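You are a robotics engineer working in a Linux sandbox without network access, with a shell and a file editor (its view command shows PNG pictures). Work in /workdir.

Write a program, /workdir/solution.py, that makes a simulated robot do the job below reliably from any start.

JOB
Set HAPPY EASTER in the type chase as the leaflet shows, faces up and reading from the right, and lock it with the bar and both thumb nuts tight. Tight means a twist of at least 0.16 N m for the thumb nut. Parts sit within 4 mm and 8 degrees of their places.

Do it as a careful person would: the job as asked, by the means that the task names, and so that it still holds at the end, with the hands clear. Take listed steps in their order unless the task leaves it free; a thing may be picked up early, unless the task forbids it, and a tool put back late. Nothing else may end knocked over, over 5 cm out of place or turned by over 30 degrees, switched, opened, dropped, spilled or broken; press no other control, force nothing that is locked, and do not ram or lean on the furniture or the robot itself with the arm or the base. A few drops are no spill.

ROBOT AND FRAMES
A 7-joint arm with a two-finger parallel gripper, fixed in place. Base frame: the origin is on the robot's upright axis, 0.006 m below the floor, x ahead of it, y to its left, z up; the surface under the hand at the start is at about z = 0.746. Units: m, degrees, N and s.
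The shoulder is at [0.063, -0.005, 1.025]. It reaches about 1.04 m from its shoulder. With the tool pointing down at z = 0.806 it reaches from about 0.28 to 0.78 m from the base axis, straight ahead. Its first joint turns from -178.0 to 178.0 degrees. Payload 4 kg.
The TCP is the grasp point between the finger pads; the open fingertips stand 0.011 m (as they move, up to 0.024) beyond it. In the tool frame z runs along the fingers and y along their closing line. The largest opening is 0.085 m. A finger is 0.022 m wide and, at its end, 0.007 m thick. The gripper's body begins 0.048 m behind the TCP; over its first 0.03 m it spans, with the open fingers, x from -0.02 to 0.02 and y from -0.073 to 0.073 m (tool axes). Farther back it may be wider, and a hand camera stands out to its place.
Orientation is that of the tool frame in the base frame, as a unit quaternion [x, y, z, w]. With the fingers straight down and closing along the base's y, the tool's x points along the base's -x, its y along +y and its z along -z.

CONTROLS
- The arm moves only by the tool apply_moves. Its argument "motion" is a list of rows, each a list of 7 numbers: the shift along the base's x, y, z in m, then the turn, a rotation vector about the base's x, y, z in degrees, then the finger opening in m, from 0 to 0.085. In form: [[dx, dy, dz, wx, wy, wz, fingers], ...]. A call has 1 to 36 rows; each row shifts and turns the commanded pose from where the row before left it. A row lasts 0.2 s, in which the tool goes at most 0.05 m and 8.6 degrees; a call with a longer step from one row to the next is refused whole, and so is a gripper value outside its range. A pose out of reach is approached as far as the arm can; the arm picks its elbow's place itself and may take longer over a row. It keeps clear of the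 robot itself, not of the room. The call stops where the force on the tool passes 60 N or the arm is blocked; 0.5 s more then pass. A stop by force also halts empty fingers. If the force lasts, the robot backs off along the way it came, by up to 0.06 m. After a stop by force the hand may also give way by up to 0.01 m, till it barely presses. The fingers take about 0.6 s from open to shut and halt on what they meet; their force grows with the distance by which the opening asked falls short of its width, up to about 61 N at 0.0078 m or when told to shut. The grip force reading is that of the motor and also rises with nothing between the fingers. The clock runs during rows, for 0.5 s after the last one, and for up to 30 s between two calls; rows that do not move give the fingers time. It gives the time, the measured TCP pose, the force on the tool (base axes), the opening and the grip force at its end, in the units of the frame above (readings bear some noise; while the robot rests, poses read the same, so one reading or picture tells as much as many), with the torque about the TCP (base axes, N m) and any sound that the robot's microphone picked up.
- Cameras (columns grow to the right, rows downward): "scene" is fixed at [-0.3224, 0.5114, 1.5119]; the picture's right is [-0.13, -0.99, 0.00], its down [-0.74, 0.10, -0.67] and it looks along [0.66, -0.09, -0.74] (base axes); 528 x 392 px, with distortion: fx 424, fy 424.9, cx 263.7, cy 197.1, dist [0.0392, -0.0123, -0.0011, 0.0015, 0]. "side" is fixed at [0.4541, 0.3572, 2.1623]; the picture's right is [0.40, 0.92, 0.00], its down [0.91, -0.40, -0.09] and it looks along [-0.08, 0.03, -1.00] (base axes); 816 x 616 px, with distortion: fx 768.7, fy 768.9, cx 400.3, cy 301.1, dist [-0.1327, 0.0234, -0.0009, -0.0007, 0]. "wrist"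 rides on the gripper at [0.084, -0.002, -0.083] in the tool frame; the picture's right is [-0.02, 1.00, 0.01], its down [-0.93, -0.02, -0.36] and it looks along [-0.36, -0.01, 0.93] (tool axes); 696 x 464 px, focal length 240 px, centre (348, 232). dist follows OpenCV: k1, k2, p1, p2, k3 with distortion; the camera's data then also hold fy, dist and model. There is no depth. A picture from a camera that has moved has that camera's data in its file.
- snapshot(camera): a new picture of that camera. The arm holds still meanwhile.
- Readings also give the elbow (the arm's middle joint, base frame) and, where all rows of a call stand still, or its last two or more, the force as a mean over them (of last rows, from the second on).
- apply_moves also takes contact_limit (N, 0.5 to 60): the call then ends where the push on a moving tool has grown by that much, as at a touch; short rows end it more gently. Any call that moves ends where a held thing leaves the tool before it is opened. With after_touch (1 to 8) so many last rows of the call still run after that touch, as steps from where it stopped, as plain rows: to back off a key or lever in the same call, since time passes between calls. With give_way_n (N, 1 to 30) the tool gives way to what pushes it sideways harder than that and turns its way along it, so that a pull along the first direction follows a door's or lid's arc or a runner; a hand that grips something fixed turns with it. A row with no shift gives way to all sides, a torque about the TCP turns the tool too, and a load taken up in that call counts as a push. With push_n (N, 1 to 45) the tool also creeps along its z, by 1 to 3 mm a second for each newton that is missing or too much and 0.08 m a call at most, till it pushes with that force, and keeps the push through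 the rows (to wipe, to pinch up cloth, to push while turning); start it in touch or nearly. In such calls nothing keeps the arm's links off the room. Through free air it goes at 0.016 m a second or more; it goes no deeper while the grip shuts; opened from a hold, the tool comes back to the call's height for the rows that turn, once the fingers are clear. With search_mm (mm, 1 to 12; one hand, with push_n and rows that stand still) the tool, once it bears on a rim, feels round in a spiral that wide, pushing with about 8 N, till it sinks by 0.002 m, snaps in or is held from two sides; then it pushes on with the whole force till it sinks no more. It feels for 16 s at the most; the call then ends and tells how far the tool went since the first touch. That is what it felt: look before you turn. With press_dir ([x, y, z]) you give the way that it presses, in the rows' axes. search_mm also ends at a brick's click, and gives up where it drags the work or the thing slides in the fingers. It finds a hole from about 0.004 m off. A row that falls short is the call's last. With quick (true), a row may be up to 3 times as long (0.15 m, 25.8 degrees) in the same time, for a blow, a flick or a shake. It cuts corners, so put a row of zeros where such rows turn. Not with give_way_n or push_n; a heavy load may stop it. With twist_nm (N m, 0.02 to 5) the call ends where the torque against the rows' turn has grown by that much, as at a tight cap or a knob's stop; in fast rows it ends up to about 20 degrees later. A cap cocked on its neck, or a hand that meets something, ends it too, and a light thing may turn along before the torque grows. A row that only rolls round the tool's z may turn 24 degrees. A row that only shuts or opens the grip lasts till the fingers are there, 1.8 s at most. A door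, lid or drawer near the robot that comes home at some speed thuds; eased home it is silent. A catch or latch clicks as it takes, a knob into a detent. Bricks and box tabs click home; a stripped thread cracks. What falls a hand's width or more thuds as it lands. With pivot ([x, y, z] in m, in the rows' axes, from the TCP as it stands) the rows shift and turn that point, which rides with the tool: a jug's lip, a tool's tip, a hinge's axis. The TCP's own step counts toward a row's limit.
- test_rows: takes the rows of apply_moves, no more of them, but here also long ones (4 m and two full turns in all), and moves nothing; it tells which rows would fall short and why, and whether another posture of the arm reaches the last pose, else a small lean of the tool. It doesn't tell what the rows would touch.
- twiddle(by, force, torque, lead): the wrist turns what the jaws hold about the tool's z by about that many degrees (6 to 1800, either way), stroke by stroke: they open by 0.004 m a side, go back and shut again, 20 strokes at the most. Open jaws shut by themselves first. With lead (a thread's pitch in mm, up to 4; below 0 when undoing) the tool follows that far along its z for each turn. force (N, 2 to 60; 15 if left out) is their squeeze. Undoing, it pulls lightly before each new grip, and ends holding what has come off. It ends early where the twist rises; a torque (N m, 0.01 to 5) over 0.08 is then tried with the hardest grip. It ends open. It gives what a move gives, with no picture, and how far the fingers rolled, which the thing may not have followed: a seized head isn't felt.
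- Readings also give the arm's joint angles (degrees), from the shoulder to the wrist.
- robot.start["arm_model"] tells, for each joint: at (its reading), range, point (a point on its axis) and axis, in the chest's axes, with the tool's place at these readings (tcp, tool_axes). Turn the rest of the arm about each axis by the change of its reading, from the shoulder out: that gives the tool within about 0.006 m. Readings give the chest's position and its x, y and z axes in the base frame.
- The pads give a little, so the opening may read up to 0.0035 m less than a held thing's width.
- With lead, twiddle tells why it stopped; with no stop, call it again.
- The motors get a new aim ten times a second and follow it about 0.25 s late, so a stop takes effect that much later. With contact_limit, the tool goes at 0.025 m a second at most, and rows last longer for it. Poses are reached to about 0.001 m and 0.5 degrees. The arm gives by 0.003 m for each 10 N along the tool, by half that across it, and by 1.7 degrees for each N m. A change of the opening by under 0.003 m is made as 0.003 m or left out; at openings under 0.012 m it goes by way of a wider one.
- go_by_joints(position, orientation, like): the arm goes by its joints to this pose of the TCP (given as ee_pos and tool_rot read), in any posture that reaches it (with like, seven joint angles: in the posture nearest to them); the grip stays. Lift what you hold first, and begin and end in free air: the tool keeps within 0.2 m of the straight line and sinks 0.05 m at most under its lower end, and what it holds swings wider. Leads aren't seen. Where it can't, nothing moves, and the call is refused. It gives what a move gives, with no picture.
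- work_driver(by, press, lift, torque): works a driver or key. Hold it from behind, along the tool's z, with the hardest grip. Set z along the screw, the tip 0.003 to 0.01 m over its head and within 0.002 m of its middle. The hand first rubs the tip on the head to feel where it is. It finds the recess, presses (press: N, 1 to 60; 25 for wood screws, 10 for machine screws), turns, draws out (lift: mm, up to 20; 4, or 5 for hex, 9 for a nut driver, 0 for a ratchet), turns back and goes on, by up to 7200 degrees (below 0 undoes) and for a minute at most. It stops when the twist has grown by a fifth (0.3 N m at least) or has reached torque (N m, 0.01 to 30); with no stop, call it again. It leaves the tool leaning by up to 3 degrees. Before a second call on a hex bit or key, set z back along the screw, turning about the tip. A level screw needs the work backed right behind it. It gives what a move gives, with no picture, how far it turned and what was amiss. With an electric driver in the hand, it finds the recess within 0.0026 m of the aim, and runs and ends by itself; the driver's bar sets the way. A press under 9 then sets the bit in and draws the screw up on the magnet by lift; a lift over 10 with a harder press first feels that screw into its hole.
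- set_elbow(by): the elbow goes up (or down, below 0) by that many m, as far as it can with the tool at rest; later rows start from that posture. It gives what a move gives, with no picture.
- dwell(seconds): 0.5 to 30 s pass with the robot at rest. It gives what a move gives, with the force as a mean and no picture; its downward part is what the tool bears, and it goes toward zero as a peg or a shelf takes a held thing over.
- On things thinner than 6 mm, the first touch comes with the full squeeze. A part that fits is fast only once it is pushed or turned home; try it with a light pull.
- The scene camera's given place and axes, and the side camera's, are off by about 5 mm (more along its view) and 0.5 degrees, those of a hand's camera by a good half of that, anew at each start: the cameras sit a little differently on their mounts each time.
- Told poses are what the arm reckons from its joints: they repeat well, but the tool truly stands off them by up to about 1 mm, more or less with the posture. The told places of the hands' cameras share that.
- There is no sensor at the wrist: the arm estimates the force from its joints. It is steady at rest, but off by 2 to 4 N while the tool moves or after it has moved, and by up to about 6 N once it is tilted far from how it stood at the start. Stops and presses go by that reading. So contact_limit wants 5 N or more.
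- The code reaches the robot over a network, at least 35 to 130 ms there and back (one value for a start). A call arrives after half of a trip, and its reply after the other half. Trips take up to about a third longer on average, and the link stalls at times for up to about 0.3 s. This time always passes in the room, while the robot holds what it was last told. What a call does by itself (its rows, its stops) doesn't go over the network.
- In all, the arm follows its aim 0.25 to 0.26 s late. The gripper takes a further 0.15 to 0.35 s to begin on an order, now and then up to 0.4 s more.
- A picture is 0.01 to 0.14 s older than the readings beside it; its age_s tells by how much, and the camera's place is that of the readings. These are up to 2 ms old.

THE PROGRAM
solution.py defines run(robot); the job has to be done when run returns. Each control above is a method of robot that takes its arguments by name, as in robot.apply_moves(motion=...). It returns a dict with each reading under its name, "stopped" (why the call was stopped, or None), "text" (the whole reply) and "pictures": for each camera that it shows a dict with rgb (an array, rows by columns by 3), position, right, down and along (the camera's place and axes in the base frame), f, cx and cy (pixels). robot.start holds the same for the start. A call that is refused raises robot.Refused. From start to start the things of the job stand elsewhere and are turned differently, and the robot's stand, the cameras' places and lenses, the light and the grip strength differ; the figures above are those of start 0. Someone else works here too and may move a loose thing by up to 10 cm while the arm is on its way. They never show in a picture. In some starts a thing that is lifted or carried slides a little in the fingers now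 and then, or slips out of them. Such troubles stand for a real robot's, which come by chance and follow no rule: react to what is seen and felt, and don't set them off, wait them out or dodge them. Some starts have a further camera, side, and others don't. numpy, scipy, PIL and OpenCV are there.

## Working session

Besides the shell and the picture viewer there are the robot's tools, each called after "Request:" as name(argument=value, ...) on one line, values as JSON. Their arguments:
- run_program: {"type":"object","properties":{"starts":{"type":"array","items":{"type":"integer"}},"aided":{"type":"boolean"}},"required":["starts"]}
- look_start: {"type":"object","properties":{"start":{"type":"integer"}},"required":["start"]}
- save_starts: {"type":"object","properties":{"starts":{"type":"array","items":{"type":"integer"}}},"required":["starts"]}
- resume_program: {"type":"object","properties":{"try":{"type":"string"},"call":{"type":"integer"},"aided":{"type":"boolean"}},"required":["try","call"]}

Start 0 reads:
time_s: 0.0
ee_pos: [0.4378, 0.2776, 0.985]
tool_rot: [0.0, 1.0, 0.0, 0.0]
force: [0.0, 0.0, 0.0]
wrist_torque: [0.0, 0.0, 0.0]
width: 0.0853
gripper_force: 0.1
joint angles: [27.8, 25.4, -12.6, 86.1, 5.7, 69.2, 138.7]
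elbow: [0.221, 0.0781, 1.4059]
chest position: [0.0001, 0.0001, 1.0247]
chest axes: [[1.0, 0.0, 0.0], [0.0, 1.0, 0.0], [0.0, 0.0, 1.0]]
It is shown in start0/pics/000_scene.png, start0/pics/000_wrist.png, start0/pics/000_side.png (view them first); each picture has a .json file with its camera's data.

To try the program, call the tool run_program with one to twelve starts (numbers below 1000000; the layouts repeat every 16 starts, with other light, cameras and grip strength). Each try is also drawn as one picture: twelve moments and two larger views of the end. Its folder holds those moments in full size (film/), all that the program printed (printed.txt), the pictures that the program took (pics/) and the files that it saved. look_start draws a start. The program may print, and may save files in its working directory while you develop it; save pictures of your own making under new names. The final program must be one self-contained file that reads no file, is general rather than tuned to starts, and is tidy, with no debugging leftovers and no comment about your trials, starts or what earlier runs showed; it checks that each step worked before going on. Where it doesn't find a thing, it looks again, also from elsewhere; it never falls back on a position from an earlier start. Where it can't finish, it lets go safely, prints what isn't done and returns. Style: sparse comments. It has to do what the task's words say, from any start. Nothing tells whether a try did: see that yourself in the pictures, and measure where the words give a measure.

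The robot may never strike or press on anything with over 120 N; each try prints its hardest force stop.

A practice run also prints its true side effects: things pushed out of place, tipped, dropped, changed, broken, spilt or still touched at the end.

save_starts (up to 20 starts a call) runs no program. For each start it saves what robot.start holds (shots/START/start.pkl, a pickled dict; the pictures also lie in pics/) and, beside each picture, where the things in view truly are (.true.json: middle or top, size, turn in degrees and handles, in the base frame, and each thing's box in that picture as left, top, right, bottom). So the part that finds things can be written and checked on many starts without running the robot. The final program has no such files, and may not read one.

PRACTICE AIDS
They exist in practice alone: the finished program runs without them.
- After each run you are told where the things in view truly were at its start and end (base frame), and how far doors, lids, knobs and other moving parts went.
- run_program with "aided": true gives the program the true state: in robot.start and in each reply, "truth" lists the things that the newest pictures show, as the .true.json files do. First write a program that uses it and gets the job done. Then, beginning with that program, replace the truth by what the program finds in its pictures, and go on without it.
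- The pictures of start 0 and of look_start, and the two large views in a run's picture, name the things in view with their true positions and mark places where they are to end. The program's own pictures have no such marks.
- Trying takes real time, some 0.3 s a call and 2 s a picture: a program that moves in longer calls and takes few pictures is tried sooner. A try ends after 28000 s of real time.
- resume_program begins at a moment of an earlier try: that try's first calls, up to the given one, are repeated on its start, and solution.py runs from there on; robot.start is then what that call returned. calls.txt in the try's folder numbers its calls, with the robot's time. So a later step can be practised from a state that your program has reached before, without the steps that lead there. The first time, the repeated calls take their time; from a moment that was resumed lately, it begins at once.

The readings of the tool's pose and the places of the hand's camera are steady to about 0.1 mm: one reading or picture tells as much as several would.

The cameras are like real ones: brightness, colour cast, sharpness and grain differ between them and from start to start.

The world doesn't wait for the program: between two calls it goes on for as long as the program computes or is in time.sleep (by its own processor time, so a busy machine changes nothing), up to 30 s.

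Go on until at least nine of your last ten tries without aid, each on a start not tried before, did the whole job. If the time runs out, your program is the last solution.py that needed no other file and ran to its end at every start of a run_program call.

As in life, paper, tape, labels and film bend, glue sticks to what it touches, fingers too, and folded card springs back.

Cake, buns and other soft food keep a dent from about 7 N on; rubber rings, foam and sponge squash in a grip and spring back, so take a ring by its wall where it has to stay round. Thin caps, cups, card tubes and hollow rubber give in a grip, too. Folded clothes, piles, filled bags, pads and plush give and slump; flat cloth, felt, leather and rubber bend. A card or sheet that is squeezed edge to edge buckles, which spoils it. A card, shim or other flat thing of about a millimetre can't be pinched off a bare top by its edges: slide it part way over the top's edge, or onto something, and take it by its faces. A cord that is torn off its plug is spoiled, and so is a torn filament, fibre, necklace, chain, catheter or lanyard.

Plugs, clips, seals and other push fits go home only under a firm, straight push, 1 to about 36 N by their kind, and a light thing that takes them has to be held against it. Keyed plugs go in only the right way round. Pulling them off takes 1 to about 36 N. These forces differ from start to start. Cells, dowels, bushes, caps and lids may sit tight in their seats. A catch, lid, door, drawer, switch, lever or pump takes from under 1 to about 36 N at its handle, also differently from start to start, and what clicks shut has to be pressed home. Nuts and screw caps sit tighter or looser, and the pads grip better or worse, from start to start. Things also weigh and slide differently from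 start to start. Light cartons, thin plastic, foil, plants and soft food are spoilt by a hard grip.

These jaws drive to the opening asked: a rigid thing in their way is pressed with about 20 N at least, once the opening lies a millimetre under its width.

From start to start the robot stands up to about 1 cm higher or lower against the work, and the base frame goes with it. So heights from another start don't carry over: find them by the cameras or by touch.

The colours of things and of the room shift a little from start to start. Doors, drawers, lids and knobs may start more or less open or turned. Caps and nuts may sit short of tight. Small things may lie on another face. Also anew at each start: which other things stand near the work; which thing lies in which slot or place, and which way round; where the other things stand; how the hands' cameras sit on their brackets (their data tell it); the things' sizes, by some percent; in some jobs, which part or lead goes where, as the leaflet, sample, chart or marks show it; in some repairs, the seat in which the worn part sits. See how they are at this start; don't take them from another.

```bash
cd /workdir; ls -laR . | head -50; for f in start0/pics/*.json; do echo $f; cat $f; echo; done; nproc; free -g; python3 -c "import cv2, scipy, numpy; print(cv2.__version__, scipy.__version__, numpy.__version__)"; pip list 2>/dev/null
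```

```text
.:
total 16
drwxr-xr-x  4 agent agent 4096 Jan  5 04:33 .
drwxr-xr-x 22 root  root  4096 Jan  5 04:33 ..
drwxr-xr-x  2 agent agent 4096 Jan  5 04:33 pics
drwxr-xr-x  3 agent agent 4096 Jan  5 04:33 start0

./pics:
total 8
drwxr-xr-x 2 agent agent 4096 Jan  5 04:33 .
drwxr-xr-x 4 agent agent 4096 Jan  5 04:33 ..

./start0:
total 12
drwxr-xr-x 3 agent agent 4096 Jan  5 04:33 .
drwxr-xr-x 4 agent agent 4096 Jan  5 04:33 ..
drwxr-xr-x 2 agent agent 4096 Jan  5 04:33 pics

./start0/pics:
total 1656
drwxr-xr-x 2 agent agent   4096 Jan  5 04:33 .
drwxr-xr-x 3 agent agent   4096 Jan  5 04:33 ..
-rw-r--r-- 1 agent agent    277 Jan  1  1970 000_scene.json
-rw-r--r-- 1 agent agent 349022 Jan  1  1970 000_scene.png
-rw-r--r-- 1 agent agent    273 Jan  1  1970 000_side.json
-rw-r--r-- 1 agent agent 845310 Jan  1  1970 000_side.png
-rw-r--r-- 1 agent agent    198 Jan  1  1970 000_wrist.json
-rw-r--r-- 1 agent agent 471536 Jan  1  1970 000_wrist.png
start0/pics/000_scene.json
{"position": [-0.3224, 0.5114, 1.5119], "right": [-0.1288, -0.9917, 0.0], "down": [-0.7378, 0.0958, -0.6682], "along": [0.6626, -0.086, -0.744], "f": 424.0, "cx": 263.7, "cy": 197.1, "fy": 424.9, "dist": [0.0392, -0.0123, -0.0011, 0.0015, 0], "model": "radial", "age_s": 0.084}
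start0/pics/000_side.json
{"position": [0.4541, 0.3572, 2.1623], "right": [0.4, 0.9165, 0.0], "down": [0.913, -0.3985, -0.0871], "along": [-0.0798, 0.0348, -0.9962], "f": 768.7, "cx": 400.3, "cy": 301.1, "fy": 768.9, "dist": [-0.1327, 0.0234, -0.0009, -0.0007, 0], "model": "radial", "age_s": 0.102}
start0/pics/000_wrist.json
{"position": [0.3527, 0.2745, 1.0697], "right": [0.0197, 0.9998, -0.0085], "down": [0.9317, -0.0152, 0.3631], "along": [0.3629, -0.015, -0.9317], "f": 239.7, "cx": 348.0, "cy": 232.0, "age_s": 0.11}
2
               total        used        free      shared  buff/cache   available
Mem:               3           0           3           0           0           3
Swap:              0           0           0
4.12.0 1.16.1 2.3.5
```

View /workdir/start0/pics/000_scene.png

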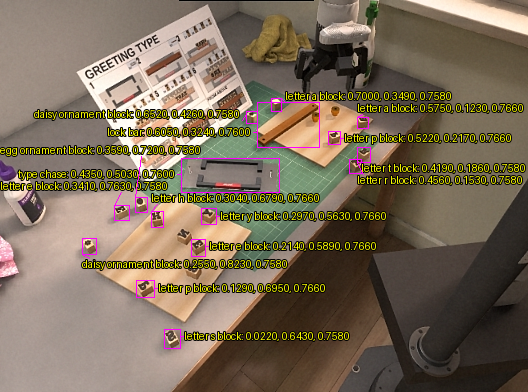

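View /workdir/start0/pics/000_wrist.png

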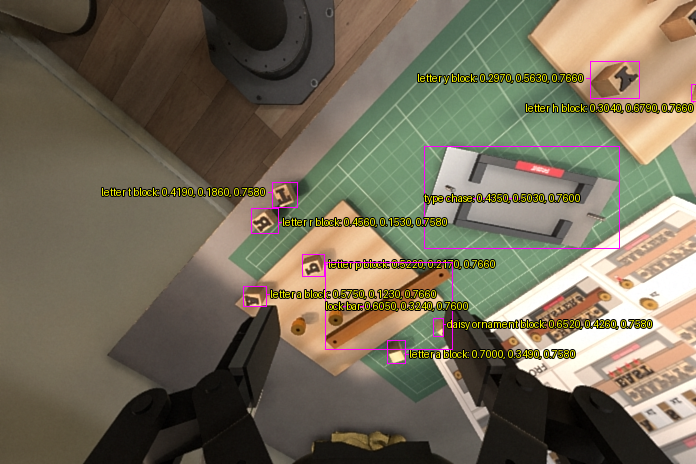

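View /workdir/start0/pics/000_side.png

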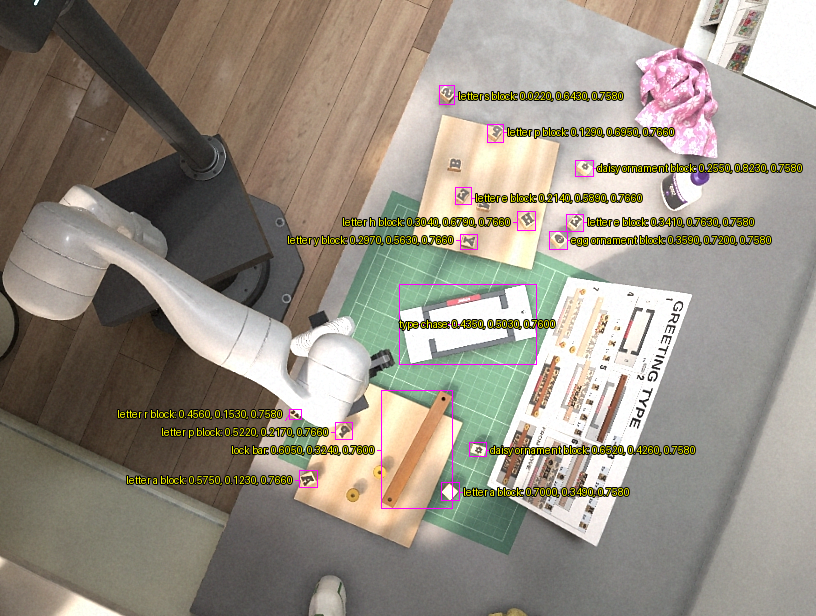

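Request:
save_starts(starts=[0,1,2,3,4,5,6,7,8,9,10,11,12,13,14,15])

```text
shots/0: start.pkl, pics/000_scene.true.json, pics/000_wrist.true.json, pics/000_side.true.json
shots/1: start.pkl, pics/000_scene.true.json, pics/000_wrist.true.json, pics/000_side.true.json
shots/2: start.pkl, pics/000_scene.true.json, pics/000_wrist.true.json, pics/000_side.true.json
shots/3: start.pkl, pics/000_scene.true.json, pics/000_wrist.true.json, pics/000_side.true.json
shots/4: start.pkl, pics/000_scene.true.json, pics/000_wrist.true.json, pics/000_side.true.json
shots/5: start.pkl, pics/000_scene.true.json, pics/000_wrist.true.json, pics/000_side.true.json
shots/6: start.pkl, pics/000_scene.true.json, pics/000_wrist.true.json, pics/000_side.true.json
shots/7: start.pkl, pics/000_scene.true.json, pics/000_wrist.true.json, pics/000_side.true.json
shots/8: start.pkl, pics/000_scene.true.json, pics/000_wrist.true.json, pics/000_side.true.json
shots/9: start.pkl, pics/000_scene.true.json, pics/000_wrist.true.json, pics/000_side.true.json
shots/10: start.pkl, pics/000_scene.true.json, pics/000_wrist.true.json, pics/000_side.true.json
shots/11: start.pkl, pics/000_scene.true.json, pics/000_wrist.true.json, pics/000_side.true.json
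shots/12: start.pkl, pics/000_scene.true.json, pics/000_wrist.true.json, pics/000_side.true.json
shots/13: start.pkl, pics/000_scene.true.json, pics/000_wrist.true.json, pics/000_side.true.json
shots/14: start.pkl, pics/000_scene.true.json, pics/000_wrist.true.json, pics/000_side.true.json
shots/15: start.pkl, pics/000_scene.true.json, pics/000_wrist.true.json, pics/000_side.true.json
```

```bash
cd /workdir; ls -R shots | head -40; cat shots/0/pics/*side*.true.json
```

```text
shots:
0
1
10
11
12
13
14
15
2
3
4
5
6
7
8
9

shots/0:
pics
start.pkl

shots/0/pics:
000_scene.json
000_scene.png
000_scene.true.json
000_side.json
000_side.png
000_side.true.json
000_wrist.json
000_wrist.png
000_wrist.true.json

shots/1:
pics
start.pkl

shots/1/pics:
000_scene.json
000_scene.png
{"time_s": 0.0, "things": [{"name": "type chase", "centre": [0.435, 0.503, 0.76], "size": [0.238, 0.099, 0.028], "yaw": -102.0, "tilt": 0, "foot_top_z": [0.746, 0.774], "box": [399, 284, 536, 364]}, {"name": "daisy ornament block", "centre": [0.255, 0.823, 0.758], "size": [0.016, 0.025, 0.024], "yaw": -58.0, "tilt": 0, "foot_top_z": [0.746, 0.77], "box": [575, 160, 593, 176]}, {"name": "letter h block", "centre": [0.304, 0.679, 0.766], "size": [0.021, 0.025, 0.024], "yaw": 99.0, "tilt": 0, "foot_top_z": [0.754, 0.778], "box": [517, 211, 535, 230]}, {"name": "letter a block", "centre": [0.575, 0.123, 0.766], "size": [0.021, 0.025, 0.024], "yaw": 1.0, "tilt": 0, "foot_top_z": [0.754, 0.778], "box": [299, 470, 317, 487]}, {"name": "letter p block", "centre": [0.522, 0.217, 0.766], "size": [0.019, 0.025, 0.024], "yaw": 17.0, "tilt": 0, "foot_top_z": [0.754, 0.778], "box": [335, 422, 352, 439]}, {"name": "letter p block", "centre": [0.129, 0.695, 0.766], "size": [0.019, 0.025, 0.024], "yaw": 30.0, "tilt": 0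, "foot_top_z": [0.754, 0.778], "box": [487, 124, 503, 142]}, {"name": "letter y block", "centre": [0.297, 0.563, 0.766], "size": [0.02, 0.025, 0.024], "yaw": -39.0, "tilt": 0, "foot_top_z": [0.754, 0.778], "box": [460, 234, 477, 249]}, {"name": "daisy ornament block", "centre": [0.652, 0.426, 0.758], "size": [0.016, 0.025, 0.024], "yaw": -43.0, "tilt": 0, "foot_top_z": [0.746, 0.77], "box": [469, 442, 486, 456]}, {"name": "letter e block", "centre": [0.341, 0.763, 0.758], "size": [0.017, 0.025, 0.024], "yaw": 29.0, "tilt": 0, "foot_top_z": [0.746, 0.77], "box": [566, 214, 583, 231]}, {"name": "letter a block", "centre": [0.7, 0.349, 0.758], "size": [0.021, 0.025, 0.024], "yaw": -66.0, "tilt": 90, "foot_top_z": [0.746, 0.771], "box": [441, 482, 459, 500]}, {"name": "letter s block", "centre": [0.022, 0.643, 0.758], "size": [0.017, 0.025, 0.024], "yaw": 115.0, "tilt": 0, "foot_top_z": [0.746, 0.77], "box": [439, 85, 454, 104]}, {"name": "letter t block", "centre": [0.419, 0.186, 0.758], "size": [0.02, 0.025, 0.024], "yaw": -70.0, "tilt": 0, "foot_top_z": [0.746, 0.77]}, {"name": "letter e block", "centre": [0.214, 0.589, 0.766], "size": [0.017, 0.025, 0.024], "yaw": 31.0, "tilt": 0, "foot_top_z": [0.754, 0.778], "box": [455, 187, 471, 204]}, {"name": "letter r block", "centre": [0.456, 0.153, 0.758], "size": [0.02, 0.025, 0.024], "yaw": 32.0, "tilt": 0, "foot_top_z": [0.746, 0.77], "box": [289, 409, 301, 419]}, {"name": "egg ornament block", "centre": [0.359, 0.72, 0.758], "size": [0.019, 0.025, 0.024], "yaw": 111.0, "tilt": 0, "foot_top_z": [0.746, 0.77], "box": [549, 231, 567, 249]}, {"name": "lock bar", "centre": [0.605, 0.324, 0.76], "size": [0.228, 0.025, 0.012], "yaw": 128.0, "tilt": 0, "foot_top_z": [0.754, 0.766], "box": [381, 390, 452, 508]}]}
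```

```bash
cd /workdir; cat > show_truth.py <<'E'
import json,glob,sys,pickle
for s in map(int,sys.argv[1:]):
    seen={}
    for f in sorted(glob.glob(f'shots/{s}/pics/*.true.json')):
        for t in json.load(open(f))['things']:
            seen[(t['name'],tuple(t['centre']))]=t
    st=pickle.load(open(f'shots/{s}/start.pkl','rb'))
    print('== start',s,st['ee_pos'],st['tool_rot'],list(st['pictures']))
    for k in sorted(seen):
        t=dict(seen[k]); t.pop('box',None)
        print('  ',*t.values())
E
python3 show_truth.py 0 1 2 3; python3 -c "
import pickle
s=pickle.load(open('shots/0/start.pkl','rb'))
for k,v in s.items():
    if k!='pictures': print(k,':',v)
for k,v in s['pictures'].items(): print(k,{a:b for a,b in v.items() if a!='rgb'})
"
```

```text
== start 0 [0.4378, 0.2776, 0.985] [0.0, 1.0, 0.0, 0.0] ['scene', 'wrist', 'side']
   daisy ornament block [0.255, 0.823, 0.758] [0.016, 0.025, 0.024] -58.0 0 [0.746, 0.77]
   daisy ornament block [0.652, 0.426, 0.758] [0.016, 0.025, 0.024] -43.0 0 [0.746, 0.77]
   egg ornament block [0.359, 0.72, 0.758] [0.019, 0.025, 0.024] 111.0 0 [0.746, 0.77]
   letter a block [0.575, 0.123, 0.766] [0.021, 0.025, 0.024] 1.0 0 [0.754, 0.778]
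   letter a block [0.7, 0.349, 0.758] [0.021, 0.025, 0.024] -66.0 90 [0.746, 0.771]
   letter e block [0.214, 0.589, 0.766] [0.017, 0.025, 0.024] 31.0 0 [0.754, 0.778]
   letter e block [0.341, 0.763, 0.758] [0.017, 0.025, 0.024] 29.0 0 [0.746, 0.77]
   letter h block [0.304, 0.679, 0.766] [0.021, 0.025, 0.024] 99.0 0 [0.754, 0.778]
   letter p block [0.129, 0.695, 0.766] [0.019, 0.025, 0.024] 30.0 0 [0.754, 0.778]
   letter p block [0.522, 0.217, 0.766] [0.019, 0.025, 0.024] 17.0 0 [0.754, 0.778]
   letter r block [0.456, 0.153, 0.758] [0.02, 0.025, 0.024] 32.0 0 [0.746, 0.77]
   letter s block [0.022, 0.643, 0.758] [0.017, 0.025, 0.024] 115.0 0 [0.746, 0.77]
   letter t block [0.419, 0.186, 0.758] [0.02, 0.025, 0.024] -70.0 0 [0.746, 0.77]
   letter y block [0.297, 0.563, 0.766] [0.02, 0.025, 0.024] -39.0 0 [0.754, 0.778]
   lock bar [0.605, 0.324, 0.76] [0.228, 0.025, 0.012] 128.0 0 [0.754, 0.766]
   type chase [0.435, 0.503, 0.76] [0.238, 0.099, 0.028] -102.0 0 [0.746, 0.774]
== start 1 [0.3684, 0.2466, 1.0513] [0.0, 1.0, -0.001, 0.001] ['scene', 'wrist', 'side']
   daisy ornament block [0.264, 0.644, 0.769] [0.015, 0.024, 0.023] -170.0 0 [0.757, 0.78]
   daisy ornament block [0.543, 0.453, 0.761] [0.015, 0.024, 0.023] 176.0 0 [0.75, 0.773]
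   egg ornament block [0.063, 0.526, 0.761] [0.018, 0.024, 0.023] 139.0 0 [0.75, 0.773]
   letter a block [0.112, 0.708, 0.769] [0.02, 0.024, 0.023] 106.0 0 [0.757, 0.78]
   letter a block [0.442, 0.38, 0.761] [0.02, 0.024, 0.023] -116.0 0 [0.75, 0.773]
   letter e block [0.188, 0.72, 0.769] [0.017, 0.024, 0.023] 96.0 0 [0.757, 0.78]
   letter e block [0.273, 0.707, 0.761] [0.017, 0.024, 0.023] -94.0 0 [0.75, 0.773]
   letter h block [0.36, 0.295, 0.761] [0.02, 0.024, 0.023] 125.0 0 [0.75, 0.773]
   letter p block [0.337, 0.253, 0.761] [0.018, 0.024, 0.023] -162.0 0 [0.75, 0.773]
   letter p block [0.551, 0.16, 0.769] [0.018, 0.024, 0.023] -42.0 0 [0.757, 0.78]
   letter r block [0.529, 0.098, 0.761] [0.019, 0.024, 0.023] -72.0 0 [0.75, 0.773]
   letter s block [-0.025, 0.657, 0.769] [0.016, 0.024, 0.023] 23.0 0 [0.757, 0.78]
   letter t block [0.134, 0.553, 0.769] [0.019, 0.024, 0.023] -122.0 0 [0.757, 0.78]
   letter y block [0.25, 0.583, 0.761] [0.019, 0.024, 0.023] -139.0 0 [0.75, 0.773]
   lock bar [0.585, 0.301, 0.763] [0.218, 0.024, 0.012] 124.0 0 [0.757, 0.769]
   type chase [0.325, 0.437, 0.763] [0.228, 0.094, 0.026] -119.0 0 [0.75, 0.776]
== start 2 [0.5425, -0.0323, 1.0156] [0.002, 1.0, 0.0, 0.0] ['scene', 'wrist', 'side']
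   daisy ornament block [0.325, -0.196, 0.749] [0.016, 0.024, 0.023] 112.0 0 [0.737, 0.76]
   daisy ornament block [0.593, 0.315, 0.756] [0.016, 0.024, 0.023] 142.0 0 [0.745, 0.768]
   egg ornament block [0.658, 0.223, 0.749] [0.018, 0.024, 0.023] 105.0 0 [0.737, 0.76]
   letter a block [0.328, 0.276, 0.749] [0.02, 0.024, 0.023] -66.0 0 [0.737, 0.76]
   letter a block [0.517, 0.187, 0.756] [0.02, 0.024, 0.023] -117.0 0 [0.745, 0.768]
   letter e block [0.558, 0.316, 0.756] [0.017, 0.024, 0.023] -8.0 0 [0.745, 0.768]
   letter e block [0.585, 0.214, 0.756] [0.017, 0.024, 0.023] -75.0 0 [0.745, 0.768]
   letter h block [0.59, -0.217, 0.749] [0.02, 0.024, 0.023] 136.0 0 [0.737, 0.76]
   letter p block [0.274, -0.257, 0.749] [0.018, 0.024, 0.023] 95.0 0 [0.737, 0.76]
   letter p block [0.345, 0.375, 0.749] [0.018, 0.024, 0.023] 81.0 0 [0.737, 0.76]
   letter r block [0.592, -0.162, 0.749] [0.02, 0.024, 0.023] -53.0 0 [0.737, 0.76]
   letter s block [0.457, 0.186, 0.756] [0.017, 0.024, 0.023] -65.0 0 [0.745, 0.768]
   letter t block [0.278, -0.184, 0.749] [0.019, 0.024, 0.023] -118.0 0 [0.737, 0.76]
   letter y block [0.424, -0.291, 0.756] [0.02, 0.024, 0.023] -116.0 0 [0.745, 0.768]
   lock bar [0.504, -0.317, 0.751] [0.223, 0.024, 0.012] -75.0 0 [0.745, 0.757]
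   type chase [0.498, 0.004, 0.751] [0.233, 0.096, 0.027] 133.0 0 [0.737, 0.764]
== start 3 [0.2613, 0.3782, 1.0657] [0.0, 1.0, 0.0, 0.0] ['scene', 'wrist', 'side']
   daisy ornament block [0.31, 0.623, 0.752] [0.015, 0.024, 0.023] 58.0 0 [0.74, 0.763]
   daisy ornament block [0.418, 0.193, 0.759] [0.015, 0.024, 0.023] 153.0 0 [0.748, 0.771]
   egg ornament block [0.329, 0.576, 0.752] [0.018, 0.024, 0.023] -79.0 0 [0.74, 0.763]
   letter a block [0.192, 0.438, 0.752] [0.02, 0.024, 0.023] 14.0 0 [0.74, 0.763]
   letter a block [0.612, 0.29, 0.752] [0.02, 0.024, 0.023] 72.0 0 [0.74, 0.763]
   letter e block [-0.006, 0.521, 0.752] [0.017, 0.024, 0.023] -42.0 0 [0.74, 0.763]
   letter e block [0.158, 0.4, 0.752] [0.017, 0.024, 0.023] -77.0 0 [0.74, 0.763]
   letter h block [0.653, 0.205, 0.752] [0.02, 0.024, 0.023] 61.0 0 [0.74, 0.763]
   letter p block [0.053, 0.605, 0.759] [0.018, 0.024, 0.023] -41.0 0 [0.748, 0.771]
   letter p block [0.569, 0.25, 0.759] [0.018, 0.024, 0.023] 100.0 0 [0.748, 0.771]
   letter r block [0.224, 0.493, 0.759] [0.019, 0.024, 0.023] -51.0 0 [0.748, 0.771]
   letter s block [0.235, 0.715, 0.752] [0.016, 0.024, 0.023] -32.0 0 [0.74, 0.763]
   letter t block [0.492, 0.028, 0.759] [0.019, 0.024, 0.023] -154.0 0 [0.748, 0.771]
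   letter y block [0.506, 0.086, 0.759] [0.019, 0.024, 0.023] -156.0 0 [0.748, 0.771]
   lock bar [0.525, 0.207, 0.754] [0.219, 0.024, 0.012] 142.0 0 [0.748, 0.76]
   type chase [0.371, 0.375, 0.754] [0.229, 0.095, 0.027] -103.0 0 [0.74, 0.767]
stopped : None
text : time_s: 0.0
ee_pos: [0.4378, 0.2776, 0.985]
tool_rot: [0.0, 1.0, 0.0, 0.0]
force: [0.0, 0.0, 0.0]
wrist_torque: [0.0, 0.0, 0.0]
width: 0.0853
gripper_force: 0.1
joint angles: [27.8, 25.4, -12.6, 86.1, 5.7, 69.2, 138.7]
elbow: [0.221, 0.0781, 1.4059]
chest position: [0.0001, 0.0001, 1.0247]
chest axes: [[1.0, 0.0, 0.0], [0.0, 1.0, 0.0], [0.0, 0.0, 1.0]]
time_s : 0.0
ee_pos : [0.4378, 0.2776, 0.985]
tool_rot : [0.0, 1.0, 0.0, 0.0]
force : [0.0, 0.0, 0.0]
wrist_torque : [0.0, 0.0, 0.0]
width : 0.0853
gripper_force : 0.1
joint angles : [27.8, 25.4, -12.6, 86.1, 5.7, 69.2, 138.7]
elbow : [0.221, 0.0781, 1.4059]
chest position : [0.0001, 0.0001, 1.0247]
chest axes : [[1.0, 0.0, 0.0], [0.0, 1.0, 0.0], [0.0, 0.0, 1.0]]
arm_model : {'at': [27.76, 25.37, -12.63, 86.07, 5.74, 69.17, 138.75], 'range': [[-175.0, 175.0], [-126.0, 126.0], [-175.0, 175.0], [2.0, 145.0], [-175.0, 175.0], [-117.0, 117.0], [-175.0, 175.0]], 'point': [[0.06, 0.0, -0.1284], [0.0625, -0.0048, 0.0], [0.1452, 0.0316, 0.1901], [0.221, 0.0785, 0.3808], [0.3634, 0.2119, 0.3073], [0.4378, 0.2773, 0.2697], [0.4377, 0.2775, 0.1023]], 'axis': [[0.0, 0.0, 1.0], [-0.4658, 0.8849, 0.0], [-0.3791, -0.1996, -0.9036], [-0.6293, 0.7715, 0.0937], [-0.7028, -0.6164, 0.3552], [-0.6593, 0.7518, 0.0001], [-0.0003, -0.0004, 1.0]], 'slides': [False, False, False, False, False, False, False], 'tcp': [0.4377, 0.2776, -0.0398], 'tool_axes': [[-1.0, 0.0, -0.0003], [0.0, 1.0, 0.0004], [0.0003, 0.0004, -1.0]]}
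scene {'position': array([-0.3224,  0.5114,  1.5119]), 'right': array([-0.1288, -0.9917,  0.    ]), 'down': array([-0.7378,  0.0958, -0.6682]), 'along': array([ 0.6626, -0.086 , -0.744 ]), 'f': 424.0, 'cx': 263.7, 'cy': 197.1, 'fy': 424.9, 'dist': array([ 0.0392, -0.0123, -0.0011,  0.0015,  0.    ]), 'model': 'radial', 'age_s': 0.084}
wrist {'position': array([0.3527, 0.2745, 1.0697]), 'right': array([ 0.0197,  0.9998, -0.0085]), 'down': array([ 0.9317, -0.0152,  0.3631]), 'along': array([ 0.3629, -0.015 , -0.9317]), 'f': 239.7, 'cx': 348.0, 'cy': 232.0, 'age_s': 0.11}
side {'position': array([0.4541, 0.3572, 2.1623]), 'right': array([0.4   , 0.9165, 0.    ]), 'down': array([ 0.913 , -0.3985, -0.0871]), 'along': array([-0.0798,  0.0348, -0.9962]), 'f': 768.7, 'cx': 400.3, 'cy': 301.1, 'fy': 768.9, 'dist': array([-0.1327,  0.0234, -0.0009, -0.0007,  0.    ]), 'model': 'radial', 'age_s': 0.102}
```

```bash
cd /workdir; mkdir -p v; python3 -c "
import cv2,numpy as np
for g in range(4):
    ims=[cv2.resize(cv2.imread(f'shots/{s}/pics/000_side.png'),(816,616)) for s in range(4*g,4*g+4)]
    cv2.imwrite(f'v/side{g}.jpg',np.vstack([np.hstack(ims[:2]),np.hstack(ims[2:])]),[1,92])
"
```

```text
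(no output)
```

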